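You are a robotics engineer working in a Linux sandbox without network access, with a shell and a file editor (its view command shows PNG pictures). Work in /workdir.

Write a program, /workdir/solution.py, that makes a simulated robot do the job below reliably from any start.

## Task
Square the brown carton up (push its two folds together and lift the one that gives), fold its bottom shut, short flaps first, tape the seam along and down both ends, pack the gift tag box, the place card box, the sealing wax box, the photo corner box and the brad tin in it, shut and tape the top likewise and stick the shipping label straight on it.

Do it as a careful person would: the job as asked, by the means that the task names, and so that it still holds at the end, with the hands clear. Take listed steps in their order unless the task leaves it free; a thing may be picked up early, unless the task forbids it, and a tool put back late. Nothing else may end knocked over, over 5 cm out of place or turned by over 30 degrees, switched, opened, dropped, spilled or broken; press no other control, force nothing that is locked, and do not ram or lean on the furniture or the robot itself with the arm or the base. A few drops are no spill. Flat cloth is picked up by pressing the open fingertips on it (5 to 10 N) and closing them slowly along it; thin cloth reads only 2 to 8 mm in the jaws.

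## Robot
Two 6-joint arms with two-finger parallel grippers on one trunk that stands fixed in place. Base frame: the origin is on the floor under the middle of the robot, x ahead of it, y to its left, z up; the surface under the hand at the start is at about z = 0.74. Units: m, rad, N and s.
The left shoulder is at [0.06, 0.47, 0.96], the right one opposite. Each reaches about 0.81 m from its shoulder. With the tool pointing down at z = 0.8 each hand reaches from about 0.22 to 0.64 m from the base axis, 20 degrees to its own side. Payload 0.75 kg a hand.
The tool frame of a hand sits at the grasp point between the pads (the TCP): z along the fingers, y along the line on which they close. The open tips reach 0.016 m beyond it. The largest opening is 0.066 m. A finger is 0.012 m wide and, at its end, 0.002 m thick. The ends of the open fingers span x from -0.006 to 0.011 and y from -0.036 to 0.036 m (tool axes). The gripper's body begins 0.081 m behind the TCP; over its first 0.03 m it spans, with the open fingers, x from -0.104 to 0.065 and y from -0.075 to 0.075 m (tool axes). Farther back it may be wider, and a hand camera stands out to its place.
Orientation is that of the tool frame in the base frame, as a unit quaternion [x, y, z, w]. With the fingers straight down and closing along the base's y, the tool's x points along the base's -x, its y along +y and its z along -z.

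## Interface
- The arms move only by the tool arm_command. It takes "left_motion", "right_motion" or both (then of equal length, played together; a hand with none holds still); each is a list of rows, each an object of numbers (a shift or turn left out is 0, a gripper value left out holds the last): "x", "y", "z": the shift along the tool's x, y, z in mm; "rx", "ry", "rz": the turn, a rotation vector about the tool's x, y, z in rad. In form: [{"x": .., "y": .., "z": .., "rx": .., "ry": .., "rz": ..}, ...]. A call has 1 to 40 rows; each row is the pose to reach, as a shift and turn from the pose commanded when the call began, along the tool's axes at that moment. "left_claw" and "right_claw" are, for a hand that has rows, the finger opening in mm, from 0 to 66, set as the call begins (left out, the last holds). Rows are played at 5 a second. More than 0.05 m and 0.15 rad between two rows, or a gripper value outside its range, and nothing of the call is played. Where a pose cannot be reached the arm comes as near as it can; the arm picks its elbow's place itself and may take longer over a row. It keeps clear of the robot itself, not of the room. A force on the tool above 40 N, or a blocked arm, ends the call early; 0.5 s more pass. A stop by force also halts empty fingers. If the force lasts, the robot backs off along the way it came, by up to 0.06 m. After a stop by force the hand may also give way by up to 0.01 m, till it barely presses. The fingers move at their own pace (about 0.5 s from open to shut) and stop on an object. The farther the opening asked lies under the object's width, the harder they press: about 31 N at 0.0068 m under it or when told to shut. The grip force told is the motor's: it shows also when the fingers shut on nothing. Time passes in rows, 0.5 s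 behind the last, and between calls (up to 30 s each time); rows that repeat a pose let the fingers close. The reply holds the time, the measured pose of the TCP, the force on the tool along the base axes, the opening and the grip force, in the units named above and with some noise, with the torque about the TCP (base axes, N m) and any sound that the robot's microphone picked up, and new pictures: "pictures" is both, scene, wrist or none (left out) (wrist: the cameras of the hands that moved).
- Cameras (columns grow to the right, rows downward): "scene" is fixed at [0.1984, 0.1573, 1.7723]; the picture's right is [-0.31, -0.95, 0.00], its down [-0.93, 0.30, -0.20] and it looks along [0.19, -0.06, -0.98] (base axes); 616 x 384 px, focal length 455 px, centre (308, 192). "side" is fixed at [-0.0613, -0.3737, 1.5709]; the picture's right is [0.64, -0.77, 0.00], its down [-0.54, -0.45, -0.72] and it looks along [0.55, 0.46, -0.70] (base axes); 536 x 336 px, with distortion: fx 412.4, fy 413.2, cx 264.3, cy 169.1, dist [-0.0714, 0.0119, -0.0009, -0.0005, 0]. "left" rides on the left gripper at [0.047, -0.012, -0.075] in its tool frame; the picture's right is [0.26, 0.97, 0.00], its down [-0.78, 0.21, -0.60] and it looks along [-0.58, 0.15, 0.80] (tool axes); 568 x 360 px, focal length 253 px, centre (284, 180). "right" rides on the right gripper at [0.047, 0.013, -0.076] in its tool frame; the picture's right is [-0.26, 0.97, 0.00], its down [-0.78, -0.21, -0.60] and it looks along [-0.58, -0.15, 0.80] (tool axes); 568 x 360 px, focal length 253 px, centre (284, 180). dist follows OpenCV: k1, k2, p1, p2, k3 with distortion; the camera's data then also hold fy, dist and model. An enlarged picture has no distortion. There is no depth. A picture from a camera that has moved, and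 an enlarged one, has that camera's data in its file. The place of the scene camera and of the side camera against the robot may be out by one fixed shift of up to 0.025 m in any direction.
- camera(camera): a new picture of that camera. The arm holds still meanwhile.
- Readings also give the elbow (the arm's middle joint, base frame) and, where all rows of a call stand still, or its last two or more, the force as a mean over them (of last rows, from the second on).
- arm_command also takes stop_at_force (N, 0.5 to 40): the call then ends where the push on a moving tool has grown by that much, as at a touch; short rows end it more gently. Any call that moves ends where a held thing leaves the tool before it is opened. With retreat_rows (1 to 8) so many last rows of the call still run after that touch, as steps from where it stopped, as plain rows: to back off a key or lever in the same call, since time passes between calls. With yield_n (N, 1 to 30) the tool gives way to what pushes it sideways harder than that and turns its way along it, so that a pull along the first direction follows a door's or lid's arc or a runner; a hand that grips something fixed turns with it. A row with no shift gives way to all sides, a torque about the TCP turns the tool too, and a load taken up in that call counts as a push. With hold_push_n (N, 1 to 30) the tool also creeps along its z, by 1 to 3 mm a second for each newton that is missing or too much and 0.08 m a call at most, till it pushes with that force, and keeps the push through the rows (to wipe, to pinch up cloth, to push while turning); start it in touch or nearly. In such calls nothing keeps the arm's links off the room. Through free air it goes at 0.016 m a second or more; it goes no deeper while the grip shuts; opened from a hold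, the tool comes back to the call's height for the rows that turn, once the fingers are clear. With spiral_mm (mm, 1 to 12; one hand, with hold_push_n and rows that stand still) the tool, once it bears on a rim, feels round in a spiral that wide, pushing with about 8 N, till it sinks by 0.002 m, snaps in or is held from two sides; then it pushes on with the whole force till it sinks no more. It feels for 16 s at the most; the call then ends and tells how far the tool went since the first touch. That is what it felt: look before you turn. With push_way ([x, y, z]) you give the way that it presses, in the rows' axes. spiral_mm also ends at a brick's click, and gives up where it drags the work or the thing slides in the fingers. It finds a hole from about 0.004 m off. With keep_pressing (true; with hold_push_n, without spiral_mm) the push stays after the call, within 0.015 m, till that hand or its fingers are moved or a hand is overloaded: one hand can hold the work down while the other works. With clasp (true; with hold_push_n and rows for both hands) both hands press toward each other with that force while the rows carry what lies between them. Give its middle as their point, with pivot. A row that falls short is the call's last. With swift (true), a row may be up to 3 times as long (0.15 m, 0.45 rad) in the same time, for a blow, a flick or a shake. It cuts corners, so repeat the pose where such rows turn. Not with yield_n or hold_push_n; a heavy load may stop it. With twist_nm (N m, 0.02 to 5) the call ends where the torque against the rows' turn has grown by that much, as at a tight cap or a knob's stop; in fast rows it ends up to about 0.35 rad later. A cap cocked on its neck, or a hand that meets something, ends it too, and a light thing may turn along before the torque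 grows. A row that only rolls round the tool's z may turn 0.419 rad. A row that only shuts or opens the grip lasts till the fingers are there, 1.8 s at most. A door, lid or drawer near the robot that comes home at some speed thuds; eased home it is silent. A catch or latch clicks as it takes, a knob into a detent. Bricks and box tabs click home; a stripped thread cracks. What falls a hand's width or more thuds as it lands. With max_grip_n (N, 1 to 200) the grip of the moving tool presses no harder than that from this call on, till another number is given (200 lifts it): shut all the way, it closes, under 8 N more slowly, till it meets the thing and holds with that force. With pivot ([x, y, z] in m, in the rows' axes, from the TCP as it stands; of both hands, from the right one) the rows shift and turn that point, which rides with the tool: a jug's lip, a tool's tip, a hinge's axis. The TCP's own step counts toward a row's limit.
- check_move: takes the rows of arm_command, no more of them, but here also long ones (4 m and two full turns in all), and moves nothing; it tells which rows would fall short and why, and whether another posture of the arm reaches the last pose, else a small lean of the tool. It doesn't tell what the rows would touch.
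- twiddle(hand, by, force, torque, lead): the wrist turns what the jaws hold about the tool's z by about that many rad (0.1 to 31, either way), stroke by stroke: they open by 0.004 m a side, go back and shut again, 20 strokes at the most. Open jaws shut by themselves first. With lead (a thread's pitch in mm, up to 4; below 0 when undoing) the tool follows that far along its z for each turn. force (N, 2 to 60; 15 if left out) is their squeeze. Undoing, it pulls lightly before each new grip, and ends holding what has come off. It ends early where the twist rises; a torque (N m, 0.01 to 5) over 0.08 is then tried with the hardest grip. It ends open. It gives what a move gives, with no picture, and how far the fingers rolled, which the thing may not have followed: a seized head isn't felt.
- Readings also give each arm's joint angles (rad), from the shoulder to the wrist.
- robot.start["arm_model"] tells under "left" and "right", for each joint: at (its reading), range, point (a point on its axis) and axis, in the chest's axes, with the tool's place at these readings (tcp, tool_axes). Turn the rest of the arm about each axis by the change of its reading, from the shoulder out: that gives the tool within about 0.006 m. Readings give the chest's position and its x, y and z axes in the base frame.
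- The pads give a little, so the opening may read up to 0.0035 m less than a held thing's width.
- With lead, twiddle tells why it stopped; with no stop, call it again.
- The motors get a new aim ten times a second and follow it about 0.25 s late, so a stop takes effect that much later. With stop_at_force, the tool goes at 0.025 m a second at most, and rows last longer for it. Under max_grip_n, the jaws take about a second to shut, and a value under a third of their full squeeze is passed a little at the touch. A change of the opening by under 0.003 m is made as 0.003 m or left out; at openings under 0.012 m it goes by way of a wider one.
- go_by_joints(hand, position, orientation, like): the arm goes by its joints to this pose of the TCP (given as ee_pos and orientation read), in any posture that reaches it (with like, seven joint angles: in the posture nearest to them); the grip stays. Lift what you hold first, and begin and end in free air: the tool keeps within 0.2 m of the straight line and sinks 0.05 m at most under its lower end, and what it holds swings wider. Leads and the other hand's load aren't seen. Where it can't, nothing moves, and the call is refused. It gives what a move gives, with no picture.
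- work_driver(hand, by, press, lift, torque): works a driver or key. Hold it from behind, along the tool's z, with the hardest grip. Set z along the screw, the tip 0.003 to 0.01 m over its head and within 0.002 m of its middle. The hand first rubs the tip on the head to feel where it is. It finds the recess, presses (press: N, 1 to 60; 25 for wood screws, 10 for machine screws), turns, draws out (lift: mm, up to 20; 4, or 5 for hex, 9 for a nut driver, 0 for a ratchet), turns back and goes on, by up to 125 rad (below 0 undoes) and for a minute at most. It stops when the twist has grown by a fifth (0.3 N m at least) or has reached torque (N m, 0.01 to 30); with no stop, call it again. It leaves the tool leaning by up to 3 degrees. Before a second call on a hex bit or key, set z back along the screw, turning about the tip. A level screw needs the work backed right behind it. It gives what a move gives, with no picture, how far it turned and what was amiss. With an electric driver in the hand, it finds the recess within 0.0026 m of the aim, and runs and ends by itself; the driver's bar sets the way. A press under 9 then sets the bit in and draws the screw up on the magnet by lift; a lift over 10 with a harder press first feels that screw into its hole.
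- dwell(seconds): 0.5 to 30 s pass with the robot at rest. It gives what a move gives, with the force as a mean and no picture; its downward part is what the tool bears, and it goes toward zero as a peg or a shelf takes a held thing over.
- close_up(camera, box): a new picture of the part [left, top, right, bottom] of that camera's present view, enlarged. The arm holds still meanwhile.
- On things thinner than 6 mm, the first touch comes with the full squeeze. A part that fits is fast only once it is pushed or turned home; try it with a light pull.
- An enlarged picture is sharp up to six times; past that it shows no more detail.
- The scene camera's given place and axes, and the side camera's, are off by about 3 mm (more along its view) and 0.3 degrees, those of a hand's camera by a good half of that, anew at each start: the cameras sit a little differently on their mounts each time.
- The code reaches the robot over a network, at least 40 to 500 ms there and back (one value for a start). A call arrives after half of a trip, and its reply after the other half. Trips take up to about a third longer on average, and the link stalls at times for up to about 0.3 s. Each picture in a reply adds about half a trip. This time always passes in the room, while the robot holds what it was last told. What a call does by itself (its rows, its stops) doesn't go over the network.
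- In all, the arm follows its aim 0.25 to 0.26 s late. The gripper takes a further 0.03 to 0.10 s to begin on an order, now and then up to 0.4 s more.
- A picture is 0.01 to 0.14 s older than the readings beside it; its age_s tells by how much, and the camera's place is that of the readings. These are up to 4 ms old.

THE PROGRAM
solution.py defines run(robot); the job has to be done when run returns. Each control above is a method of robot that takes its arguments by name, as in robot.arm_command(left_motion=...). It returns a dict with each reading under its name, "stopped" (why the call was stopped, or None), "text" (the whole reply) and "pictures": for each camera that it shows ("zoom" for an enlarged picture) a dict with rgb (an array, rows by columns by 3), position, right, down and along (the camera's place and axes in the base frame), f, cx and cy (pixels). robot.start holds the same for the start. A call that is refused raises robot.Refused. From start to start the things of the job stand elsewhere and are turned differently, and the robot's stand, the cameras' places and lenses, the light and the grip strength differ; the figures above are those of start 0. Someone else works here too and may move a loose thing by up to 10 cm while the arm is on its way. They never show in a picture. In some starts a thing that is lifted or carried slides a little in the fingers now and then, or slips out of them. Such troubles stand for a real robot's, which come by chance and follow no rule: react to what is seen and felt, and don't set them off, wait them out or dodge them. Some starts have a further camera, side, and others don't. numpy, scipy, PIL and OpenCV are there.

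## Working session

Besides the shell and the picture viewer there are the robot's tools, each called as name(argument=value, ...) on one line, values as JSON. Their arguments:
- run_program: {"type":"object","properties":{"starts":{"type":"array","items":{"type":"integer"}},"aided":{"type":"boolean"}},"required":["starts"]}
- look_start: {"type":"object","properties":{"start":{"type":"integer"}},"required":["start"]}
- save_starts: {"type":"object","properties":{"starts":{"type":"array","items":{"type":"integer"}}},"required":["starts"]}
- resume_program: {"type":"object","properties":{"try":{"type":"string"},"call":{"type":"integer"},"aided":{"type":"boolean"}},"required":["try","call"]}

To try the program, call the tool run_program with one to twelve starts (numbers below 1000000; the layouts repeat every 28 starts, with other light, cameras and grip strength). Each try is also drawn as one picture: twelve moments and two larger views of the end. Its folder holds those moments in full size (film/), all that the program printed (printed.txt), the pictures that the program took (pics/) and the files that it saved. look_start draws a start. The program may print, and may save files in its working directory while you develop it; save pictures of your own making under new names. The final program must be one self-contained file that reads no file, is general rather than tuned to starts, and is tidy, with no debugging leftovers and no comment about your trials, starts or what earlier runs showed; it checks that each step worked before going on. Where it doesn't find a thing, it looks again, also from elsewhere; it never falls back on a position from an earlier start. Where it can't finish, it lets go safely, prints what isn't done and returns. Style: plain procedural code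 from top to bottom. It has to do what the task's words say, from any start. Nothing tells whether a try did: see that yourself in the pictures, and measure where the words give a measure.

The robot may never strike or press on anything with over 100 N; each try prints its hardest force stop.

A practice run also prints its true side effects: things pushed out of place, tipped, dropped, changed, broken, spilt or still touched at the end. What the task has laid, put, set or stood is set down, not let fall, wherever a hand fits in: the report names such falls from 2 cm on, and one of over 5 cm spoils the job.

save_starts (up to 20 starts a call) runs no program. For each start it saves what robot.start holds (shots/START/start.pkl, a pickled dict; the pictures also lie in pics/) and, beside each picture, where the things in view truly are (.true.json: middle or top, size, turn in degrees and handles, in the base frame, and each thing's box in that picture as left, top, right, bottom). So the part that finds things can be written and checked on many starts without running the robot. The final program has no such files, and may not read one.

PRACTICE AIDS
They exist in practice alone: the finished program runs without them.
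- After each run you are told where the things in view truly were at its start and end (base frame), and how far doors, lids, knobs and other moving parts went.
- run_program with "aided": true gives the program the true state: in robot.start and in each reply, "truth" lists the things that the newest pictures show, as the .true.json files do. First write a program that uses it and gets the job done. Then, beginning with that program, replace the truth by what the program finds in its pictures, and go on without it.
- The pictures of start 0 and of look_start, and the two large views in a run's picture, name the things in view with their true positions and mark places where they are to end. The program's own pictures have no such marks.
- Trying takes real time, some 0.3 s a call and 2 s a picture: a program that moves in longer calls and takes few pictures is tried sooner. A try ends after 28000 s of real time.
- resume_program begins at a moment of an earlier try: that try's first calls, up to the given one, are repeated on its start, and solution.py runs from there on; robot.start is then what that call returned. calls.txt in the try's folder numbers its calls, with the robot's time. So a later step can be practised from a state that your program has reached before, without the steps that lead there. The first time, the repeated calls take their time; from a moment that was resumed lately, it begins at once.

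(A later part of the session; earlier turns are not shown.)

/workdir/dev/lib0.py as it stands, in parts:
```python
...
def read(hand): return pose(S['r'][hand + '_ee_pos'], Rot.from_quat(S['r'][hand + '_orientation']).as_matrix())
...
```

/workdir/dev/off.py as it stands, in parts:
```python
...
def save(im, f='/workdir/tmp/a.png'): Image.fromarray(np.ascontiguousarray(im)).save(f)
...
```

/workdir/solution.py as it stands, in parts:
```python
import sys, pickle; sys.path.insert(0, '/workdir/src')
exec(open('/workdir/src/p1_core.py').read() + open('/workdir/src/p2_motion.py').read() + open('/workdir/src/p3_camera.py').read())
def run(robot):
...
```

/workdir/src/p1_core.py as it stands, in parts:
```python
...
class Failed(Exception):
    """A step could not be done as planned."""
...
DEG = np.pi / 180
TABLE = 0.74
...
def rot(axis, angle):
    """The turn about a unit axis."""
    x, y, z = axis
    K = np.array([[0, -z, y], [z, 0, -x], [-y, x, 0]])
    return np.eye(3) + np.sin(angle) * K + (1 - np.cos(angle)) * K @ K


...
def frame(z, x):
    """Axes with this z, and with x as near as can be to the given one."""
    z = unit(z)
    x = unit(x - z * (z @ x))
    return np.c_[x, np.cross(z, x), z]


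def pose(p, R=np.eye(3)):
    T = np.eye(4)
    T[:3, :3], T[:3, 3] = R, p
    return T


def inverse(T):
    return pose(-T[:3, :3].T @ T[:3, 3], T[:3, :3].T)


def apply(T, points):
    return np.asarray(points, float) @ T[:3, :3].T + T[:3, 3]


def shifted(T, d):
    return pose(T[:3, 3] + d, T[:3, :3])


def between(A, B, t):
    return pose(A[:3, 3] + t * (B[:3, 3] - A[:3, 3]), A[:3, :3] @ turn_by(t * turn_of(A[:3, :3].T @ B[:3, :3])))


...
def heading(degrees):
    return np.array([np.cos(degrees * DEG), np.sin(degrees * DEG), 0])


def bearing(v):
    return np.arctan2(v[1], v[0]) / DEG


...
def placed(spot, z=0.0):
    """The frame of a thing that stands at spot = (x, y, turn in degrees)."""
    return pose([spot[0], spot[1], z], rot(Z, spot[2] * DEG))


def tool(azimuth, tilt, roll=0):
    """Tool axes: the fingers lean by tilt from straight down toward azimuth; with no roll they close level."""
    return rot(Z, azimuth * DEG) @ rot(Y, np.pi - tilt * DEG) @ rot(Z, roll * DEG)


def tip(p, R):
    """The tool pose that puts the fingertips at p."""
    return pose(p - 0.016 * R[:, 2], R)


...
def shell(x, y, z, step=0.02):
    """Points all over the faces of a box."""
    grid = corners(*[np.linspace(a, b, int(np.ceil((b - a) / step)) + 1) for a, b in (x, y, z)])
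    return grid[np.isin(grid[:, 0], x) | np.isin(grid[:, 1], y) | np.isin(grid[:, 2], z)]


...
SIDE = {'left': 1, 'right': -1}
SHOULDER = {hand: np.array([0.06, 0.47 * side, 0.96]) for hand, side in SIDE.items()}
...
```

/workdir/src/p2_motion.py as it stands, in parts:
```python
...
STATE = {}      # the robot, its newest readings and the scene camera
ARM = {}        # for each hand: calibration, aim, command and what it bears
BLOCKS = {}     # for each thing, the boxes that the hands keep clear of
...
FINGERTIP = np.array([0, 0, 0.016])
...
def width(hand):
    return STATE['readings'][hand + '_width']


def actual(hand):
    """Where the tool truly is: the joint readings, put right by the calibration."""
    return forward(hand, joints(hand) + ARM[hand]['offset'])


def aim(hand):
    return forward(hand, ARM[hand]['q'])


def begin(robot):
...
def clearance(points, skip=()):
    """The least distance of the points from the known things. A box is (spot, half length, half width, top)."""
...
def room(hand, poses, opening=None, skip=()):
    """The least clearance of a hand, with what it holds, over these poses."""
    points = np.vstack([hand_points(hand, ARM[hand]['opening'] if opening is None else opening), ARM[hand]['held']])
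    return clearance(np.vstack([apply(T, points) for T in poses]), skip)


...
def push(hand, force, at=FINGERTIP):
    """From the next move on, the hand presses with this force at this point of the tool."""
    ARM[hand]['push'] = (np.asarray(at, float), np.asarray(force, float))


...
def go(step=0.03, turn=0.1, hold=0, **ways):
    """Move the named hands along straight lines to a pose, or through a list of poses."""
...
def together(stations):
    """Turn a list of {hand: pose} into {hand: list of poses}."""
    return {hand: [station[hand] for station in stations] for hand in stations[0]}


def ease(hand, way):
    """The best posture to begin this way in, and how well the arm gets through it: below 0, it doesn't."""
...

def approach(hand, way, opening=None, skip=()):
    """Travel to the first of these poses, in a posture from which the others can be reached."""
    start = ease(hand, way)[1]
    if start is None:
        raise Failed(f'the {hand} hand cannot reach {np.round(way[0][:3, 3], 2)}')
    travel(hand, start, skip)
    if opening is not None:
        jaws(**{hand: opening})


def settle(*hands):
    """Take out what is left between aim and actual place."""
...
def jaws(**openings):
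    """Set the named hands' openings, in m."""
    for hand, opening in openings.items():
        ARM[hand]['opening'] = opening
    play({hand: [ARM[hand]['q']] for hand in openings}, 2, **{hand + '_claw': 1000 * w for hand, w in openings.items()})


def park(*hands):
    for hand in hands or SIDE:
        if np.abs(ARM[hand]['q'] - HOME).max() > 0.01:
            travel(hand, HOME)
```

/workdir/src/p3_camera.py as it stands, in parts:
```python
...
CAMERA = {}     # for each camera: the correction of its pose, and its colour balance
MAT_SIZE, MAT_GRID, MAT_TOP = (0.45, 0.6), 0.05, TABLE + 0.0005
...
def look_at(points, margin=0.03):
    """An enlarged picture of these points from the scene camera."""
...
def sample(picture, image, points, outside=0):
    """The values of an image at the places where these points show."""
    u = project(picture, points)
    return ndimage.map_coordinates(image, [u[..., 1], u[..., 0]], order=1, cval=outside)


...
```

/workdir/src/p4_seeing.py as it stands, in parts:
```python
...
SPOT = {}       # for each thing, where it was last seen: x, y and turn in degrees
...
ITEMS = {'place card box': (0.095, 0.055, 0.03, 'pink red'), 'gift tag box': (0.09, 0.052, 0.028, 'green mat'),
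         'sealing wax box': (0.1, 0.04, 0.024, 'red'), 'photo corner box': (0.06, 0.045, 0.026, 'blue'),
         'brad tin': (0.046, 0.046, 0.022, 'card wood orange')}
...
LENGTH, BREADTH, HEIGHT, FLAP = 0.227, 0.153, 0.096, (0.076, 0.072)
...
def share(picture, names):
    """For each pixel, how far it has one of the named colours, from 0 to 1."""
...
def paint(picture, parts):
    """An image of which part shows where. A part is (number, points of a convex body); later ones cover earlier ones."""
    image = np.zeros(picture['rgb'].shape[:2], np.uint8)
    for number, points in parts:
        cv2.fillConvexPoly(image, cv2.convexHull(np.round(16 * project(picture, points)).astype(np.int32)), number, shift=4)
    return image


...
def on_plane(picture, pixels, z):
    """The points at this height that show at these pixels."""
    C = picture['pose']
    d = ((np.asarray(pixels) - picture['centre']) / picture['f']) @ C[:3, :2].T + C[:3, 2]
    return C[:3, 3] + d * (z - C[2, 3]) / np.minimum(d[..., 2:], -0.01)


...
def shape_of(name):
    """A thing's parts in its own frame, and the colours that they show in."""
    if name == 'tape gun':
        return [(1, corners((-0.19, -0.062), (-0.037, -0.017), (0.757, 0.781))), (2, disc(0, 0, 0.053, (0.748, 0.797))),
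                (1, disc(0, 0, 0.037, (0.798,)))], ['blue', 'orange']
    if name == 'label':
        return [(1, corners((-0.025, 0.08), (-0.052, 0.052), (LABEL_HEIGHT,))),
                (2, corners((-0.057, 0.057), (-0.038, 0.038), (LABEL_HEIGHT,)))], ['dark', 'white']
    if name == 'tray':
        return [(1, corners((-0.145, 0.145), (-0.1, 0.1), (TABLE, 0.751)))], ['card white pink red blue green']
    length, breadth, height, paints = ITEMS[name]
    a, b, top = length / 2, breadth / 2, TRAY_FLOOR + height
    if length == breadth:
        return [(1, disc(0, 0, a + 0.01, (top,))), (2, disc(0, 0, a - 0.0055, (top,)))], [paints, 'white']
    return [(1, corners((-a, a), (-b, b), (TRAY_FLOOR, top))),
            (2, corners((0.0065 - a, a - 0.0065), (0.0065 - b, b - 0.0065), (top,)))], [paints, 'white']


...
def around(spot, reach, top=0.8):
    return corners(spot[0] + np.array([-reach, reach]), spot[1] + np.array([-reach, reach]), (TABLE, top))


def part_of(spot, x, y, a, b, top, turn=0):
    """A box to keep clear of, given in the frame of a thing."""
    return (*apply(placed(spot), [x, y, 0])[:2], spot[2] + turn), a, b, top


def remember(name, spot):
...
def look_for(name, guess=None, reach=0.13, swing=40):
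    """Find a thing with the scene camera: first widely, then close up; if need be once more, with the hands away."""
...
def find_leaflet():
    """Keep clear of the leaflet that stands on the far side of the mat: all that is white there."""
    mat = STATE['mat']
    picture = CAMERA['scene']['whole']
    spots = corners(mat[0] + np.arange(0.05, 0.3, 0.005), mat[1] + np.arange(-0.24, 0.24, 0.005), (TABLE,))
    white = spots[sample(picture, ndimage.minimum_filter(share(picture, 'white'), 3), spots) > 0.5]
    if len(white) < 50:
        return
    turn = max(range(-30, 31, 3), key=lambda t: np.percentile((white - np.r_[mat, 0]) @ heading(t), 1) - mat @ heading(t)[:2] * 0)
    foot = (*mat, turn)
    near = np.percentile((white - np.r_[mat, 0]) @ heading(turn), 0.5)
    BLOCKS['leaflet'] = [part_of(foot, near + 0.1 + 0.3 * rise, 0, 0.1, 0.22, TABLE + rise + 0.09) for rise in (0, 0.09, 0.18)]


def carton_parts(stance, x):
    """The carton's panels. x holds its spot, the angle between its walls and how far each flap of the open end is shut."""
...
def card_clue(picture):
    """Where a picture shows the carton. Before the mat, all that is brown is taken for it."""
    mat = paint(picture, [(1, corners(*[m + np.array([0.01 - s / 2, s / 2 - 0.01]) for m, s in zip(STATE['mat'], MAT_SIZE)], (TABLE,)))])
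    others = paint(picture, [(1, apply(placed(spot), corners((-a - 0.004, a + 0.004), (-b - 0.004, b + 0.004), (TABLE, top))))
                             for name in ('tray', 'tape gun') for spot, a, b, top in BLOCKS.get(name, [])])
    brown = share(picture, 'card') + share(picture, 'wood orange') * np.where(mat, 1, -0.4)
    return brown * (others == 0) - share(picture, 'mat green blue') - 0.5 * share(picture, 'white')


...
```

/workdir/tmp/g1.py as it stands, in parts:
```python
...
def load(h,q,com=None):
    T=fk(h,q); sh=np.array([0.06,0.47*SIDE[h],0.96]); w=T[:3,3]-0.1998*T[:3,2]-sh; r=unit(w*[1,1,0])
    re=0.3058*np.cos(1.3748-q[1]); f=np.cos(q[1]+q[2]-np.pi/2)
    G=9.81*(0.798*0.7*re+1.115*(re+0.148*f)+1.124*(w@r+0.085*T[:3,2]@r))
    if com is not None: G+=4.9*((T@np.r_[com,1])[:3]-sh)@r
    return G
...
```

View /workdir/tmp/a.png

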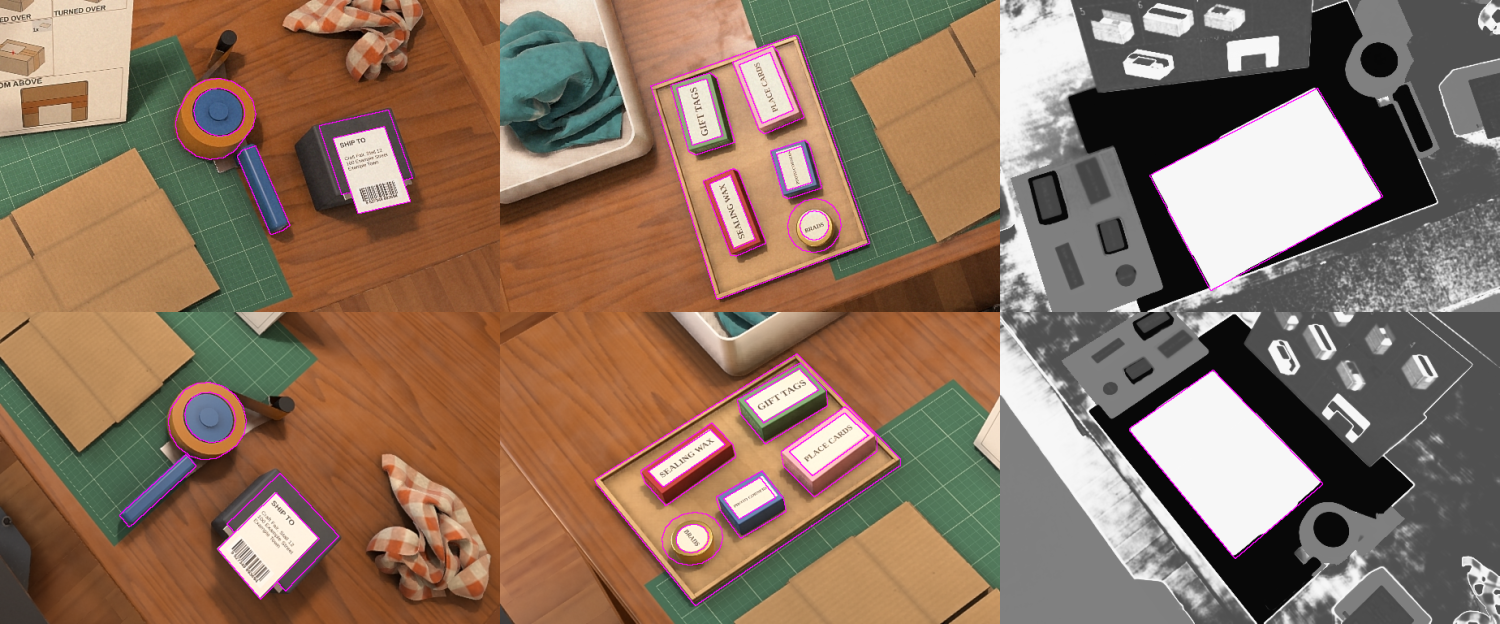

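```bash
cd /workdir && df -h . | tail -1 && python3 - <<'E'
s=open('src/p4_seeing.py').read()
s=s.replace("(0.798,)))], ['blue', 'orange']","(0.798,)))], ['blue', 'orange wood card']")
s=s.replace('''    turn = max(range(-30, 31, 3), key=lambda t: np.percentile((white - np.r_[mat, 0]) @ heading(t), 1) - mat @ heading(t)[:2] * 0)
    foot = (*mat, turn)
    near = np.percentile((white - np.r_[mat, 0]) @ heading(turn), 0.5)
    BLOCKS['leaflet'] = [part_of(foot, near''','''    near, turn = max((np.percentile((white[:, :2] - mat) @ heading(t)[:2], 0.5), t) for t in range(-30, 31, 3))
    BLOCKS['leaflet'] = [part_of((*mat, turn), near''')
s=s.replace('''    brown = share(picture, 'card') + share(picture, 'wood orange') * np.where(mat, 1, -0.4)
''','''    first = CAMERA['scene']['whole']
    behind = sample(first, share(first, 'card'), on_plane(picture, np.stack(np.indices(mat.shape)[::-1], -1), TABLE))
    brown = np.where(mat, share(picture, 'card wood orange'), share(picture, 'card') * (1 - behind) - 0.4 * share(picture, 'wood'))
''')
s+='''

def at(spot, along, across, z):
    """A point given along the carton (to the left), across it (away from the robot) and by its height."""
    return np.r_[spot[:2], z] + along * heading(spot[2]) + across * heading(spot[2] - 90)


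def expect_carton(stance, spot, flaps=None):
    """Note how the carton rests. Its flaps count from the right-hand wall's end on: long, short, long, short."""
    SPOT['carton'] = np.r_[spot[:3], 90, SPOT['carton'][4:] if flaps is None else flaps]
    STATE['stance'] = stance
    body = apply(inverse(placed(spot)), np.vstack([points for _, points in carton_parts(stance, SPOT['carton'])]))
    low, high = body.min(0), body.max(0)
    BLOCKS['carton'] = [part_of(spot, *(low + high)[:2] / 2, *(high - low)[:2] / 2, high[2])]


def see_carton(reach=0.12, swing=18):
    """Find the carton near where it is expected. Gives its spot, its walls' angle and its flaps' angles."""
    stance, guess = STATE['stance'], SPOT['carton']
    for wider in (0, 0.1):
        picture = look_at(around(guess, 0.14 + reach / 2 + wider, BLOCKS['carton'][0][3]), 0)
        seen, match = fit_carton([picture], stance, guess, reach + wider, swing + 300 * wider)
        if np.linalg.norm((seen - guess)[:2]) > 0.04:
            picture = look_at(around(seen, 0.18, BLOCKS['carton'][0][3]), 0)
            seen, match = fit_carton([picture], stance, np.r_[seen[:3], guess[3:]], 0, 0)
        if match > 0.35:
            expect_carton(stance, seen)
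            return seen
        park(*[hand for hand in SIDE if not len(ARM[hand]['held'])])
    raise Failed('the carton is not to be seen')


def look_round():
    """Find all the things of the job."""
    x, y = STATE['mat']
    STATE['taped'] = False
    look_for('tape gun', (x, y - 0.28, 0), 0.2)
    look_for('label', (x - 0.05, y - 0.45, 0), 0.2, 56)
    picture = look_at(around((x - 0.03, y + 0.35), 0.2), 0)
    for name in ITEMS:
        remember(name, find(name, picture, (x - 0.03, y + 0.35, 0), 0.22, 40)[0])
    remember('tray', find('tray', picture, np.r_[np.median([SPOT[name][:2] for name in ITEMS], 0), 0], 0.08, 16)[0])
    find_leaflet()
    del BLOCKS['unknown']
    expect_carton('flat', (x - 0.04, y, 90), np.zeros(4))
    see_carton(0.2, 42)
'''
open('src/p4_seeing.py','w').write(s)
s=open('src/p2_motion.py').read()
s=s.replace('''def approach(hand, way''','''def spare(hand, way, opening=None, skip=()):
    """How much a hand has to spare on this way, in its joints and in room: below 0, it doesn't get through."""
    return min(ease(hand, way)[0], 8 * room(hand, way, opening, skip))


def choose(hand, ways, opening=None, skip=(), enough=0.08):
    """The first of these ways that the hand has enough to spare on, else the best of them."""
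    rated = []
    for way in ways:
        rated.append((spare(hand, way, opening, skip), way))
        if rated[-1][0] >= enough:
            break
    return max(rated, key=lambda option: option[0])[1]


def approach(hand, way''')
open('src/p2_motion.py','w').write(s)
E
cat > src/p5_carton.py <<'E'


# ------------------------------------------------------------------ squaring and turning the carton

PLACE = {}      # where on the table each part of the job is done


def apart(a, b):
    """How far two spots of the carton are from each other, a degree counting as 2 mm."""
    return np.linalg.norm(np.subtract(a[:2], b[:2])) + 0.002 * abs(a[2] - b[2])


def come_near(stations, opening):
    """Bring both hands to the first of their stations, which is in free air."""
    for hand, way in together(stations).items():
        approach(hand, way)
    jaws(left=opening, right=opening)


def still_there():
    """With the hands near it, see whether the carton has stayed where it was."""
    before = SPOT['carton']
    return apart(see_carton(), before) < 0.012


def rise(*hands, by=0.1):
    for hand in hands:
        push(hand, np.zeros(3))
    go(**{hand: shifted(aim(hand), by * Z) for hand in hands})


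def clasp(spot, across, z, turned, off):
    """Both hands flat on the carton's end walls, so far off them, having turned it away from the robot by so much."""
    a = heading(spot[2])
    forth = rot(a, turned * DEG) @ heading(spot[2] - 90)
    poses = {}
    for hand, side in SIDE.items():
        R = frame(-side * a * np.cos(10 * DEG) + forth * np.sin(10 * DEG), forth)
        poses[hand] = pose(at(spot, side * (LENGTH / 2 + off), across, z) - R @ [-0.004, 0, 0.015], R)
    return poses


def clasp_spare(spot, across, z):
    ways = together([clasp(spot, across, z, 0, 0.02), clasp(spot, across, z, 0, -0.008), clasp(spot, across, 0.915, 90, 0)])
    return min(spare(hand, way, 0.046, ('carton',)) for hand, way in ways.items())


def plan_middle():
    """Choose the place between the tray and the tape gun where the carton is turned over."""
    near = max(STATE['mat'][0] - MAT_SIZE[0] / 2 + 0.08, 0.4)
    spots = [np.array([x, SPOT['tray'][1] - y, 90]) for x in near + np.arange(0, 0.07, 0.02) for y in np.arange(0.24, 0.33, 0.01)]
    PLACE['middle'] = max(spots, key=lambda spot: clasp_spare(spot, 0, 0.853) - 0.5 * spot[0])


def flat_room(spot):
    edge = apply(placed(spot), shell((-0.185, 0.185), (-0.123, 0.123), (0.745, 0.746), 0.03))
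    return clearance(edge, ('table', 'carton'))


def slide_flat(goal):
    """Press two fingertips on the flat carton and slide it to the goal."""
    spot = SPOT['carton'][:3]
    blends = [(np.minimum(1, t * move), np.minimum(1, t * turn)) for move, turn in ((1, 1), (1, 2), (2, 1))
              for t in [np.linspace(0, 1, 9)]]
    path = max((spot + (goal - spot) * np.c_[move, move, turn] for move, turn in blends), key=lambda way: min(map(flat_room, way[1:])))
    ways = {}
    for hand, side in SIDE.items():
        points = [at(step, 0.07 * side, 0, TABLE + 0.008) for step in path]
        points = [points[0] + 0.06 * Z, points[0] + 0.012 * Z] + points
        ways[hand] = choose(hand, [[tip(p, tool(bearing(points[6] - SHOULDER[hand]) + turn, tilt)) for p in points]
                                   for tilt in (25, 35, 45) for turn in (0, 20 * side)], 0, ('table', 'carton'))
        approach(hand, ways[hand])
    jaws(left=0, right=0)
    if not still_there():
        return
    go(**{hand: way[1] for hand, way in ways.items()})
    for hand in SIDE:
        push(hand, -7 * Z)
    go(0.008, **{hand: way[2] for hand, way in ways.items()})
    go(0.012, **{hand: way[3:] for hand, way in ways.items()})
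    rise(*SIDE, by=0.08)
    expect_carton('flat', goal)


def fold_tool(spot, hand, tilt, turn=0):
    return tool(spot[2] + 90 + 90 * SIDE[hand] + turn, tilt, -90 * SIDE[hand])


def open_out(height):
    """Push the two folds together and lift the right one, which gives, over the top. Tells whether it did give."""
    spot = SPOT['carton'][:3]
    a, drift = heading(spot[2]), np.clip(PLACE['middle'][1] - spot[1] - 0.075, -0.07, 0)

    def folds(angle):
        """The left fold, which stays on the table, and the right one."""
        slid = drift * np.interp(angle, (45, 85), (0, 1))
        return (at(spot, 0.185 + slid, -0.025, TABLE + 0.0015),
                at(spot, -0.035 + slid - 0.15 * np.cos(angle * DEG), -0.025, 0.7435 + 0.15 * np.sin(angle * DEG)))

    left, right = folds(2)
    right[2] = height
    ways = {hand: choose(hand, [[tip(p + off * SIDE[hand] * a + up * Z, fold_tool(spot, hand, tilt, turn))
                                 for off, up in ((0.008, 0.08), (0.008, 0.012), (0.008, 0), (0, 0))]
                                for turn in (0, 15 * SIDE[hand]) for tilt in (32, 26, 20, 15)], 0, ('table', 'carton'), 0.04)
            for hand, p in (('left', left), ('right', right))}
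    low = {hand: way[-1][:3, :3] for hand, way in ways.items()}
    high = choose('right', [[tip(folds(angle)[1], fold_tool(spot, 'right', 45, turn)) for angle in (90, 140)]
                            for turn in (0, -15, -30)], 0, ('carton',))[0]

    def lifter(angle):
        return tip(folds(angle)[1], between(pose([0, 0, 0], low['right']), high, np.interp(angle, (30, 130), (0, 1)))[:3, :3])

    approach('left', ways['left'])
    approach('right', ways['right'] + [lifter(angle) for angle in (45, 90, 140)])
    jaws(left=0, right=0)
    if not still_there():
        return False
    go(0.015, **{hand: way[1] for hand, way in ways.items()})
    go(0.005, **{hand: way[2] for hand, way in ways.items()})
    settle(*SIDE)
    for squeeze, down, angles in ((6, 0, []), (19, 0, []), (19, 0, [4, 6, 8, 10]), (12, 0, [13, 16, 20, 25]),
                                  (6, 1, range(30, 61, 5)), (4, 4, range(65, 96, 5))):
        push('left', -squeeze * a - 1.5 * Z)
        push('right', squeeze * a - down * Z)
        go(0.01, hold=not angles, left=[tip(folds(angle)[0], low['left']) for angle in angles] or ways['left'][3],
           right=[lifter(angle) for angle in angles] or ways['right'][3])
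        if squeeze == 12 and (actual('right') - aim('right'))[:3, 3] @ a > 0.007:
            rise(*SIDE, by=0.08)
            return False
    push('left', np.zeros(3))
    go(0.02, left=[shifted(aim('left'), 0.01 * a + 0.03 * Z), shifted(aim('left'), 0.07 * a + 0.11 * Z)])
    push('right', -4 * Z + a)
    go(0.01, right=[lifter(angle) for angle in range(100, 139, 5)])
    push('right', np.zeros(3))
    go(0.015, right=[lifter(angle) for angle in range(130, 94, -5)] + [shifted(lifter(92), 0.05 * Z - 0.02 * a)])
    expect_carton('lying', np.r_[at(spot, 0.075 + drift, 0, 0)[:2], spot[2]])
    return True


def square_up():
    plan_middle()
    x = PLACE['middle'][0]
    goal = max((np.array([x, y, 90]) for y in SPOT['tray'][1] - np.arange(0.3, 0.37, 0.005)), key=flat_room)
    for height in (0.7492, 0.7505, 0.748, 0.7492, 0.7518, 0.747):
        for _ in range(3):
            if apart(SPOT['carton'], goal) < 0.025:
                break
            slide_flat(goal)
            see_carton()
        opened = open_out(height)
        park()
        seen = see_carton()
        if opened:
            return
    raise Failed('the carton did not open out')


def turn_over(across, z, goal, goal_z, top):
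    """Clasp the carton by its end walls and give it a quarter turn. The goal is where the clasped points end up."""
    for _ in range(3):
        spot = SPOT['carton'][:3]
        start = np.r_[at(spot, 0, across, 0)[:2], spot[2]]
        stations = [clasp(start, 0, z + 0.12, 0, 0.035), clasp(start, 0, z, 0, 0.018), clasp(start, 0, z, 0, -0.008),
                    clasp(start, 0, top, 0, -0.008)]
        stations += [clasp(start + (goal - start) * t / 90, 0, top, t, -0.008) for t in range(5, 91, 5)]
        stations += [clasp(goal, 0, goal_z, 90, -0.008), clasp(goal, 0, goal_z, 90, 0.025), clasp(goal, 0, goal_z + 0.13, 90, 0.04)]
        come_near(stations, 0.046)
        if still_there():
            break
    go(**stations[1])
    settle(*SIDE)
    go(0.005, **stations[2])
    go(0.015, **together(stations[3:-3]))
    go(0.008, **together(stations[-3:-1]))
    go(**stations[-1])
    park()


def stand_on_top():
    goal = PLACE['middle']
    turn_over(0, 0.853, goal + [0.025, 0, 0], 0.864, 0.92)
    expect_carton('inverted', goal - [0.01, 0, 0])
    see_carton()
E
cat > src/p9_run.py <<'E'


# ------------------------------------------------------------------ the job

STEPS = [(calibrate, 'calibrating'), (look_round, 'finding the things'), (square_up, 'squaring the carton up'),
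         (stand_on_top, 'standing it on its top')]


def run(robot):
    begin(robot)
    for number, (step, _) in enumerate(STEPS):
        try:
            step()
        except (Failed, robot.Refused) as why:
            print(f'Stopped: {why}. Not done: ' + ', '.join(name for _, name in STEPS[number:]))
            return
E
cat > dev/dbg.py <<'E'


# ================================================================== development overlay
import pickle, os, glob, time, traceback, json
from PIL import Image
np.set_printoptions(precision=3, suppress=True, linewidth=220, legacy='1.25')
DEV = dict(calls=0, truth={}, pics=[], shows=[], t0=time.time(), stage='')
_call, _take, _fit_carton, _find, _play, _hop = call, take, fit_carton, find, play, hop
def clock(): return STATE['readings'].get('clock', 0)
def log(*a): print('%4.0f' % clock(), *a, flush=True)
def call(control, **k):
    DEV['calls'] += 1
    r = _call(control, **k)
    for t in r.get('truth') or []: DEV['truth'][t['name']] = dict(t, when=DEV['calls'])
    if r.get('stopped'): log('STOP', control, r['stopped'][:110])
    elif 'short by' in r.get('text', ''): log('SHORT', [s for s in r['text'].split('\n') if 'short by' in s][0][:110])
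    for s in r.get('text', '').split('\n'):
        if s.startswith('heard'): log(s[:70])
    return r
def take(name, box=None):
    p = _take(name, box); p['n'] = len(DEV['pics'])
    DEV['pics'].append(dict({k: v for k, v in p.items() if k != 'rgb'}, jpg=cv2.imencode('.webp', p['rgb'], [cv2.IMWRITE_WEBP_QUALITY, 98])[1], stage=DEV['stage'], clock=clock(), tools={h: actual(h) for h in SIDE}, spots=dict(SPOT)))
    return p
def show(p, parts, text):
    im = p['rgb'].copy()
    if parts:
        L = paint(p, parts); im[cv2.dilate(L, np.ones((2, 2), np.uint8)) != cv2.erode(L, np.ones((2, 2), np.uint8))] = (255, 0, 255)
    cv2.putText(im, f"{p.get('n')} t{clock():.0f} {text}", (4, 22), 0, 0.7, (255, 255, 0), 2)
    DEV['shows'].append(1); Image.fromarray(im).save('show_%03d.jpg' % len(DEV['shows']), quality=88)
def fresh(name):
    t = DEV['truth'].get(name); return t if t and t['when'] >= DEV['calls'] - 1 else None
def flaps():
    return {n.split()[2][0] + n.split()[3][0]: round(t['now']) for n, t in DEV['truth'].items() if n.endswith(('flap', 'left wall')) and fresh(n) and abs(t.get('now', 0)) > 3}
def fit_carton(pictures, stance, guess, reach, swing):
    x, m = _fit_carton(pictures, stance, guess, reach, swing); t = fresh('brown carton')
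    log('carton', pictures[0]['n'], stance, np.round(x[:2] * 1000).astype(int), np.round(x[2], 1), np.round(x[3:]).astype(int), 'm%.2f' % m, 'd', np.round((x - guess)[:2] * 1000).astype(int), flaps() or '')
    show(pictures[0], carton_parts(stance, x), stance); return x, m
def find(name, picture, guess, reach=0.0, swing=0):
    s, m = _find(name, picture, guess, reach, swing)
    if reach < 0.1 or m < 0.45 or DEV['stage'] != 'look_round' or name in ITEMS:
        if DEV['stage'] != 'look_round' or m < 0.45 or name in ('tape gun', 'label', 'tray'):
            log(name, picture['camera'], picture['n'], np.round(s[:2] * 1000).astype(int), np.round(s[2], 1), 'm%.2f' % m)
            show(picture, [(k, apply(placed(s), q)) for k, q in shape_of(name)[0]], name)
    return s, m
def play(paths, hold=0, **o):
    _play(paths, hold, **o)
    with open('moves.txt', 'a') as f:
        for h in paths: print('%6.1f' % clock(), DEV['calls'], h[0], np.round(apply(aim(h), FINGERTIP) * 1000).astype(int), 'err', np.round((apply(actual(h), FINGERTIP) - apply(aim(h), FINGERTIP)) * 1000, 1), 'push', np.round(ARM[h]['push'][1], 0), 'F', np.round(STATE['readings'][h + '_wrist_force']), 'w%.1f' % (width(h) * 1000), file=f)
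def peek(points, text='', margin=0.03): show(look_at(np.atleast_2d(points), margin), None, text)
KEEP = ['STATE', 'ARM', 'BLOCKS', 'CAMERA', 'MOUNT', 'SPOT', 'PLACE'] + [n for n in ('GUN',) if n in globals()]
def mark(name):
    robot = STATE.pop('robot'); os.makedirs('marks', exist_ok=True)
    for c in CAMERA.values():
        if 'whole' in c: c['whole'].pop('shares', None)
    STATE['readings'].pop('pictures', None)
    pickle.dump(({k: globals()[k] for k in KEEP}, DEV['calls']), open(f'marks/{clock():07.1f}_{name}.pkl', 'wb')); STATE['robot'] = robot
    log('MARK', name, 'call', DEV['calls'], 'real %.0f' % (time.time() - DEV['t0']))
def run(robot):
    begin(robot); first = 0; names = [s.__name__ for s, _ in STEPS]
    if robot.start.get('clock', 1) > 0:
        f = [f for f in glob.glob(f'/workdir/runs/{RESUME[0]}/marks/*_{RESUME[1]}.pkl')][0]; saved, DEV['calls'] = pickle.load(open(f, 'rb'))
        for k, v in saved.items(): globals()[k].update(v)
        STATE['robot'] = robot; first = names.index(RESUME[1]); log('resumed', f, robot.start.get('clock'))
    try:
        for step, _ in STEPS[first:]:
            DEV['stage'] = step.__name__
            if step.__name__ == UNTIL: break
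            if step.__name__ != 'calibrate': mark(step.__name__)
            step()
            if step.__name__ == 'calibrate': log('offsets', *[np.round(ARM[h]['offset'] / DEG, 1) for h in SIDE], 'mat', STATE['mat'])
        else: DEV['stage'] = 'end'
        mark(DEV['stage'])
        log('DONE')
    except (Failed, robot.Refused) as why:
        log('FAILED', DEV['stage'], why, [f'{f.name}:{f.lineno}' for f in traceback.extract_tb(why.__traceback__)][1:])
    finally:
        pickle.dump(DEV['pics'], open('pics.pkl', 'wb'))
E
cat > mk <<'E'
#!/bin/bash
# ./mk final | ./mk [try stage] [until]   (dev build)
cd /workdir
if [ "$1" = final ]; then cat src/p*.py > solution.py
else cat src/p*.py dev/dbg.py > solution.py; [ -f tmp/extra.py ] && cat tmp/extra.py >> solution.py; echo "RESUME = ('$1', '$2'); UNTIL = '$3'" >> solution.py
 [ -n "$2" ] && grep "MARK $2 " runs/$1/printed.txt; fi
python3 -m py_compile solution.py && python3 -m pyflakes solution.py 2>/dev/null | grep -v "imported but unused\|redefinition" | head; true
E
cat > sh <<'E'
#!/usr/bin/env python3
"./sh run [first [last [cols [width]]]] : montage of show_*.jpg -> tmp/a.png"
import sys, glob, numpy as np, cv2
a = sys.argv[1:]; ims = []
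for r in a[0].split(','):
    f = sorted(glob.glob(f'/workdir/runs/{r}*/show_*.jpg')); ims += f[int(a[1]) if len(a) > 1 else 0:(int(a[2]) or None) if len(a) > 2 else None]
cols = int(a[3]) if len(a) > 3 else 4; w = int(a[4]) if len(a) > 4 else 380
ims = [cv2.resize(cv2.imread(f), (w, int(w * .625)), interpolation=cv2.INTER_AREA) for f in ims]; print(len(ims)); ims += [ims[0] * 0] * (-len(ims) % cols)
cv2.imwrite('/workdir/tmp/a.png', np.vstack([np.hstack(ims[k:k + cols]) for k in range(0, len(ims), cols)]))
E
chmod +x sh mk; ./mk
```

```text
/dev/vda        252G  2.8G   79G   4% /
```

run_program(starts=[8,17], aided=true)

```text
start 8: the program ran to its end; ended at 116 s after 81 calls; force stops 1, the hardest at 40 N; side effects: none; picture: runs/091_start8/film.png
truly, at the start (base frame, m): brown carton middle [0.48, 0.19, 0.742], turned -90.0 degrees; gift tag box middle [0.57, 0.49, 0.759], turned -93.0 degrees; brown carton inside top [0.438, 0.19, 0.818], turned -90.0 degrees; place card box middle [0.57, 0.4, 0.76], turned -87.0 degrees; sealing wax box middle [0.435, 0.49, 0.757], turned -87.0 degrees; photo corner box middle [0.46, 0.4, 0.758], turned -93.0 degrees; brad tin middle [0.38, 0.4, 0.756], turned -90.0 degrees; shipping label middle [0.464, -0.325, 0.815], turned -90.0 degrees; brown carton back bottom flap middle [0.394, 0.04, 0.751], turned to 0.0 degrees (shut 90.0, open 0.0); brown carton back wall middle [0.48, 0.04, 0.751], turned to 178.0 degrees (shut 90.0, open 0.0); brown carton front bottom flap middle [0.394, 0.19, 0.742], turned to 0.0 degrees (shut 90.0, open 0.0); order tray middle [0.485, 0.445, 0.745], turned -90.0 degrees; brown carton left bottom flap middle [0.398, 0.225, 0.748], turned to 0.0 degrees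 (shut 90.0, open 0.0); brown carton left wall middle [0.48, 0.225, 0.748], turned to 2.0 degrees (shut 90.0, open 0.0); brown carton back top flap middle [0.567, 0.04, 0.751], turned to 0.0 degrees (shut 90.0, open 0.0); blue tape gun middle [0.496, -0.164, 0.769], turned 0.0 degrees
truly, at the end (base frame, m): brown carton middle [0.398, 0.167, 0.743], turned -88.0 degrees; gift tag box middle [0.57, 0.49, 0.759], turned -93.0 degrees; brown carton inside top [0.356, 0.165, 0.82], turned -88.0 degrees; place card box middle [0.57, 0.4, 0.76], turned -87.0 degrees; sealing wax box middle [0.435, 0.49, 0.757], turned -87.0 degrees; photo corner box middle [0.46, 0.4, 0.758], turned -93.0 degrees; brad tin middle [0.38, 0.4, 0.756], turned -90.0 degrees; shipping label middle [0.464, -0.325, 0.815], turned -90.0 degrees; brown carton back wall middle [0.404, 0.018, 0.75], turned to 178.0 degrees (shut 90.0, open 0.0); brown carton left wall middle [0.397, 0.202, 0.75], turned to 2.0 degrees (shut 90.0, open 0.0); brown carton front bottom flap middle [0.312, 0.164, 0.743], turned to 0.1 degrees (shut 90.0, open 0.0); brown carton back bottom flap middle [0.318, 0.014, 0.75], turned to 0.0 degrees (shut 90.0, open 0.0); brown carton left bottom flap middle [0.315, 0.199, 0.75], turned to 0.0 degrees (shut 90.0, open 0.0); brown carton back top flap middle [0.49, 0.021, 0.75], turned to 0.0 degrees (shut 90.0, open 0.0); brown carton front top flap middle [0.485, 0.171, 0.743], turned to 0.1 degrees (shut 90.0, open 0.0); brown carton left top flap middle [0.479, 0.206, 0.75], turned to 0.0 degrees (shut 90.0, open 0.0)
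truly, parts that move: brown carton back bottom flap turns from 90 (shut) to 0 (open) degrees: 0 at the start, 0 to 0 on the way, 0 at the end; brown carton back wall turns from 90 (shut) to 0 (open) degrees: 178 at the start, 178 to 178.1 on the way, 178 at the end; brown carton front bottom flap turns from 90 (shut) to 0 (open) degrees: 0 at the start, 0 to 0.1 on the way, 0.1 at the end; brown carton left bottom flap turns from 90 (shut) to 0 (open) degrees: 0 at the start, 0 to 0 on the way, 0 at the end; brown carton left wall turns from 90 (shut) to 0 (open) degrees: 2 at the start, 2 to 2 on the way, 2 at the end; brown carton back top flap turns from 90 (shut) to 0 (open) degrees: 0 at the start, 0 to 0 on the way, 0 at the end; brown carton front top flap turns from 90 (shut) to 0 (open) degrees: 0 at the start, 0 to 0.1 on the way, 0.1 at the end; brown carton left top flap turns from 90 (shut) to 0 (open) degrees: 0 at the start, 0 to 0 on the way, 0 at the end
  59 offsets [ 0.8 -0.3 -0.3 -1.9 -1.8 -1.1] [-0.9 -0.6 -0.1  3.1 -0.1 -1.1] mat [0.54  0.103]
  59 MARK look_round call 39 real 37
  59 tape gun scene 15 [ 536 -153] 0.0 m0.96
  59 label scene 17 [ 470 -324] 0.0 m0.83
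  59 tray scene 18 [490 446] 0.0 m0.92
  59 carton 19 flat [486 116] 90.0 [90  0  0  0  0] m0.97 d [-15  13] 
  59 MARK square_up call 45 real 43
  72 carton 20 flat [486 116] 90.5 [90  0  0  0  0] m0.62 d [0 0] 
  79 carton 21 flat [401 118] 89.0 [90  0  0  0  0] m0.54 d [ 1 -3] 
  84 carton 22 flat [402 118] 88.5 [90  0  0  0  0] m0.84 d [ 0 -1] 
 102 carton 23 flat [402  90] 92.0 [90  0  0  0  0] m0.86 d [  1 -28] 
 110 carton 24 flat [403  90] 92.5 [90  0  0  0  0] m0.48 d [1 1] 
 114 STOP arm_command stopped in row 3 (right hand): the force on the tool passed its limit at 40 N (the readings are from after the
 116 FAILED square_up stopped in row 3 (right hand): the force on the tool passed its limit at 40 N (the readings are from after the stop); the commanded pose is now the measured one ['square_up:1197', 'slide_flat:1129', 'go:425', 'play:1294', 'play:383', 'carry_on:396']

start 17: the program ran to its end; ended at 70 s after 54 calls; force stops 1, the hardest at 42 N; side effects: none; picture: runs/091_start17/film.png
truly, at the start (base frame, m): gift tag box middle [0.566, 0.382, 0.759], turned -91.0 degrees; brown carton inside top [0.451, 0.074, 0.818], turned -121.0 degrees; place card box middle [0.569, 0.292, 0.76], turned -85.0 degrees; sealing wax box middle [0.431, 0.377, 0.757], turned -85.0 degrees; photo corner box middle [0.459, 0.288, 0.758], turned -91.0 degrees; brad tin middle [0.379, 0.285, 0.756], turned -88.0 degrees; shipping label middle [0.474, -0.436, 0.815], turned -90.0 degrees; brown carton back bottom flap middle [0.336, -0.032, 0.751], turned to 0.0 degrees (shut 90.0, open 0.0); brown carton back wall middle [0.41, -0.077, 0.751], turned to 178.0 degrees (shut 90.0, open 0.0); brown carton back top flap middle [0.484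, -0.121, 0.751], turned to 0.0 degrees (shut 90.0, open 0.0); brown carton front bottom flap middle [0.413, 0.096, 0.742], turned to 0.0 degrees (shut 90.0, open 0.0); brown carton left bottom flap middle [0.434, 0.124, 0.748], turned to 0.0 degrees (shut 90.0, open 0.0); brown carton left wall middle [0.505, 0.082, 0.748], turned to 2.0 degrees (shut 90.0, open 0.0); brown carton front top flap middle [0.561, 0.007, 0.742], turned to 0.0 degrees (shut 90.0, open 0.0); blue tape gun middle [0.52, -0.252, 0.769], turned 15.0 degrees; order tray middle [0.482, 0.334, 0.745], turned -88.0 degrees
truly, at the end (base frame, m): brown carton middle [0.486, 0.054, 0.742], turned -120.0 degrees; gift tag box middle [0.566, 0.382, 0.759], turned -91.0 degrees; brown carton inside top [0.449, 0.075, 0.819], turned -120.0 degrees; place card box middle [0.569, 0.292, 0.76], turned -85.0 degrees; sealing wax box middle [0.431, 0.377, 0.757], turned -85.0 degrees; photo corner box middle [0.459, 0.288, 0.758], turned -91.0 degrees; brad tin middle [0.379, 0.285, 0.756], turned -88.0 degrees; shipping label middle [0.474, -0.436, 0.815], turned -90.0 degrees; brown carton back wall middle [0.411, -0.075, 0.751], turned to 178.0 degrees (shut 90.0, open 0.0); brown carton left wall middle [0.504, 0.085, 0.749], turned to 2.0 degrees (shut 90.0, open 0.0); brown carton back bottom flap middle [0.336, -0.032, 0.751], turned to 0.0 degrees (shut 90.0, open 0.0); brown carton front bottom flap middle [0.411, 0.098, 0.742], turned to 0.1 degrees (shut 90.0, open 0.0); brown carton back top flap middle [0.485, -0.119, 0.751], turned to 0.0 degrees (shut 90.0, open 0.0); brown carton left bottom flap middle [0.432, 0.126, 0.749], turned to 0.0 degrees (shut 90.0, open 0.0); brown carton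 front top flap middle [0.561, 0.011, 0.742], turned to 0.1 degrees (shut 90.0, open 0.0); brown carton left top flap middle [0.575, 0.043, 0.749], turned to 0.0 degrees (shut 90.0, open 0.0)
truly, parts that move: brown carton back bottom flap turns from 90 (shut) to 0 (open) degrees: 0 at the start, 0 to 0 on the way, 0 at the end; brown carton back wall turns from 90 (shut) to 0 (open) degrees: 178 at the start, 178 to 178 on the way, 178 at the end; brown carton back top flap turns from 90 (shut) to 0 (open) degrees: 0 at the start, 0 to 0 on the way, 0 at the end; brown carton front bottom flap turns from 90 (shut) to 0 (open) degrees: 0 at the start, 0 to 0.1 on the way, 0.1 at the end; brown carton left bottom flap turns from 90 (shut) to 0 (open) degrees: 0 at the start, 0 to 0 on the way, 0 at the end; brown carton left wall turns from 90 (shut) to 0 (open) degrees: 2 at the start, 2 to 2 on the way, 2 at the end; brown carton front top flap turns from 90 (shut) to 0 (open) degrees: 0 at the start, 0 to 0.1 on the way, 0.1 at the end; brown carton left top flap turns from 90 (shut) to 0 (open) degrees: 0 at the start, 0 to 0 on the way, 0 at the end
  54 offsets [-0.8  0.3 -0.1  2.5  0.2 -1.9] [ 0.1  0.7 -0.2 -0.3 -0.1 -2. ] mat [0.537 0.   ]
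  54 MARK look_round call 38 real 34
  54 tape gun scene 15 [ 552 -233] 15.8 m0.98
  54 label scene 17 [ 473 -438] 0.0 m0.91
  54 place card box scene 18 [569 290] 6.0 m0.37
  54 tray scene 18 [484 333] 2.0 m0.95
  54 carton 19 flat [448 -15] 59.0 [90  0  0  0  0] m0.91 d [-50 -15] 
  54 carton 20 flat [448 -16] 59.2 [90  0  0  0  0] m0.91 d [ 0 -1] 
  54 MARK square_up call 45 real 40
  66 carton 21 flat [448 -16] 59.2 [90  0  0  0  0] m0.65 d [0 0] 
  69 STOP arm_command stopped in row 2 (right hand): the force on the tool passed its limit at 42 N (the readings are from after the
  70 FAILED square_up stopped in row 2 (right hand): the force on the tool passed its limit at 42 N (the readings are from after the stop); the commanded pose is now the measured one ['square_up:1197', 'slide_flat:1129', 'go:425', 'play:1294', 'play:383', 'carry_on:396']
```

```bash
cd /workdir && sed -i "s|^def log(\*a): .*|def log(*a):\n    with open('log.txt', 'a') as f: print('%4.0f' % clock(), *a, file=f)\n    if a[0] in ('FAILED', 'DONE'): print(*a)|" dev/dbg.py && sed -i 's|runs/$1/printed.txt|runs/$1/log.txt|' mk; cat runs/091_start8/moves.txt; tail -4 runs/091_start8/calls.txt | cut -c1-400; cat runs/091_start17/moves.txt; ./sh 091_start8 3 0 3 500
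```

```text
  72.0 48 l [486 186 808] err [ 2.3 -1.5  1.2] push [0. 0. 0.] F [-9.  7.  2.] w0.0
  72.0 48 r [486  46 808] err [0.6 1.4 0.2] push [0. 0. 0.] F [-6. -8.  2.] w0.0
  73.6 50 l [486 186 760] err [-1.3 -0.9 -0.2] push [0. 0. 0.] F [ 2. -3.  3.] w0.0
  73.6 50 r [486  46 760] err [0.7 0.1 0.3] push [0. 0. 0.] F [-6. -9.  4.] w0.0
  74.6 51 l [486 186 748] err [-1.4  0.7  5.8] push [-0. -0. -7.] F [-7.  5. 30.] w0.0
  74.6 51 r [486  46 748] err [0.7 0.8 9.3] push [-0. -0. -7.] F [-13. -18.  30.] w0.0
  77.7 52 l [400 191 748] err [ 7.  -1.8  7. ] push [-0. -0. -7.] F [12. -8. 10.] w0.0
  77.7 52 r [400  51 748] err [12.1 -3.7  9.3] push [-0. -0. -7.] F [13. 11. 12.] w0.0
  79.2 53 l [400 191 828] err [ 0.6 -0.3  0.7] push [0. 0. 0.] F [-2.  2. -6.] w0.0
  79.2 53 r [400  51 828] err [-0.3  1.4 -1.6] push [0. 0. 0.] F [-1. -1. -6.] w0.0
  84.5 57 l [380 312 822] err [ 0.8 -0.4  2. ] push [0. 0. 0.] F [ 8. -2. -5.] w0.0
  84.5 57 r [373 -74 829] err [-0.  -0.6 -1. ] push [0. 0. 0.] F [ 7.  7. -6.] w0.0
  86.6 59 l [380 312 754] err [2.1 1.6 1. ] push [0. 0. 0.] F [-1.  0.  3.] w0.0
  86.6 59 r [373 -74 761] err [ 1.5 -0.9  0.9] push [0. 0. 0.] F [2. 2. 4.] w0.0
  87.8 60 l [380 312 741] err [ 0.7  1.4 -1. ] push [0. 0. 0.] F [-9.  2.  5.] w0.0
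  87.8 60 r [373 -74 749] err [ 0.4 -1.2 -0.6] push [0. 0. 0.] F [-2. -2.  6.] w0.0
  88.8 61 l [380 312 741] err [ 2.9 -0.9  1.4] push [0. 0. 0.] F [-0.  1. -5.] w0.0
  89.6 62 l [380 312 741] err [-0.8 -0.9  1.2] push [0. 0. 0.] F [10.  0. -8.] w0.0
  89.6 62 r [373 -74 749] err [0.7 0.  0.5] push [0. 0. 0.] F [ 3.  4. -6.] w0.0
  90.5 63 l [380 312 741] err [-1.7  0.1 -0.7] push [0. 0. 0.] F [-9.  1.  8.] w0.0
  91.6 64 l [380 304 741] err [-4.2 -8.7 -0.9] push [-0. -6. -2.] F [-8.  2.  5.] w0.0
  91.6 64 r [373 -66 749] err [-0.5 12.7  9.6] push [0. 6. 0.] F [-8. -8.  4.] w0.0
  92.7 65 l [380 304 741] err [ -9.7 -27.8   3.6] push [ -0. -19.  -2.] F [-8.  3.  5.] w0.0
  92.7 65 r [373 -66 749] err [-7.6 36.9 20.1] push [ 0. 19.  0.] F [-2. -4.  1.] w0.0
  94.2 66 l [380 304 741] err [ -9.  -28.4   4.2] push [ -0. -19.  -2.] F [-5.  2.  3.] w0.0
  94.2 66 r [373 -64 770] err [-4.8 38.8 32.2] push [ 0. 19.  0.] F [ 3.  2. -8.] w0.0
  96.0 67 l [380 304 741] err [ -6.7 -19.7   1.4] push [ -0. -12.  -2.] F [-7.  0.  4.] w0.0
  96.0 67 r [373 -52 807] err [-5.4 23.  17.4] push [ 0. 12.  0.] F [-1. -1. -7.] w0.0
  97.3 68 l [380 304 821] err [-2.1 -2.2 -1.7] push [0. 0. 0.] F [-4. -1. -8.] w0.0
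  97.3 68 r [373 -52 887] err [-2.1  0.1 -1.9] push [0. 0. 0.] F [-2.  1. -6.] w0.0
 110.3 75 l [400 159 808] err [ 1.3 -1.  -0.1] push [0. 0. 0.] F [-7.  8.  2.] w0.0
 110.3 75 r [405  20 808] err [ 0.5  0.9 -0. ] push [0. 0. 0.] F [ -6. -11.   3.] w0.0
 111.8 77 l [400 159 760] err [-0.  -0.7  0.4] push [0. 0. 0.] F [ 2. -1.  3.] w0.0
 111.8 77 r [405  20 760] err [-0.4  0.1 -1.4] push [0. 0. 0.] F [2. 4. 4.] w0.0
 112.9 78 l [400 159 748] err [-0.1  0.6  6.3] push [-0. -0. -7.] F [-12.  13.  33.] w0.0
 112.9 78 r [405  20 748] err [ 0.3 -0.5  7.1] push [-0. -0. -7.] F [-6. -9. 32.] w0.0
78 112.9 s arm_command
79 113.9 s arm_command
80 114.9 s go_by_joints
81 115.8 s go_by_joints
  65.5 48 l [483  44 808] err [ 2.3 -1.3  0.1] push [0. 0. 0.] F [-2.  3.  3.] w0.0
  65.5 48 r [412 -76 808] err [0.9 1.6 0.8] push [0. 0. 0.] F [-5. -6.  2.] w0.0
  66.7 50 l [483  44 760] err [-0.7 -0.1 -0.5] push [0. 0. 0.] F [ 3. -1.  4.] w0.0
  66.7 50 r [412 -76 760] err [-1.1  0.7 -0.3] push [0. 0. 0.] F [2. 3. 4.] w0.0
  67.7 51 l [483  44 748] err [-0.8  1.   5.2] push [-0. -0. -7.] F [-4.  5. 29.] w0.0
  67.7 51 r [412 -76 748] err [-1.4 -0.3  8. ] push [-0. -0. -7.] F [ -8. -11.  31.] w0.0
6
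```

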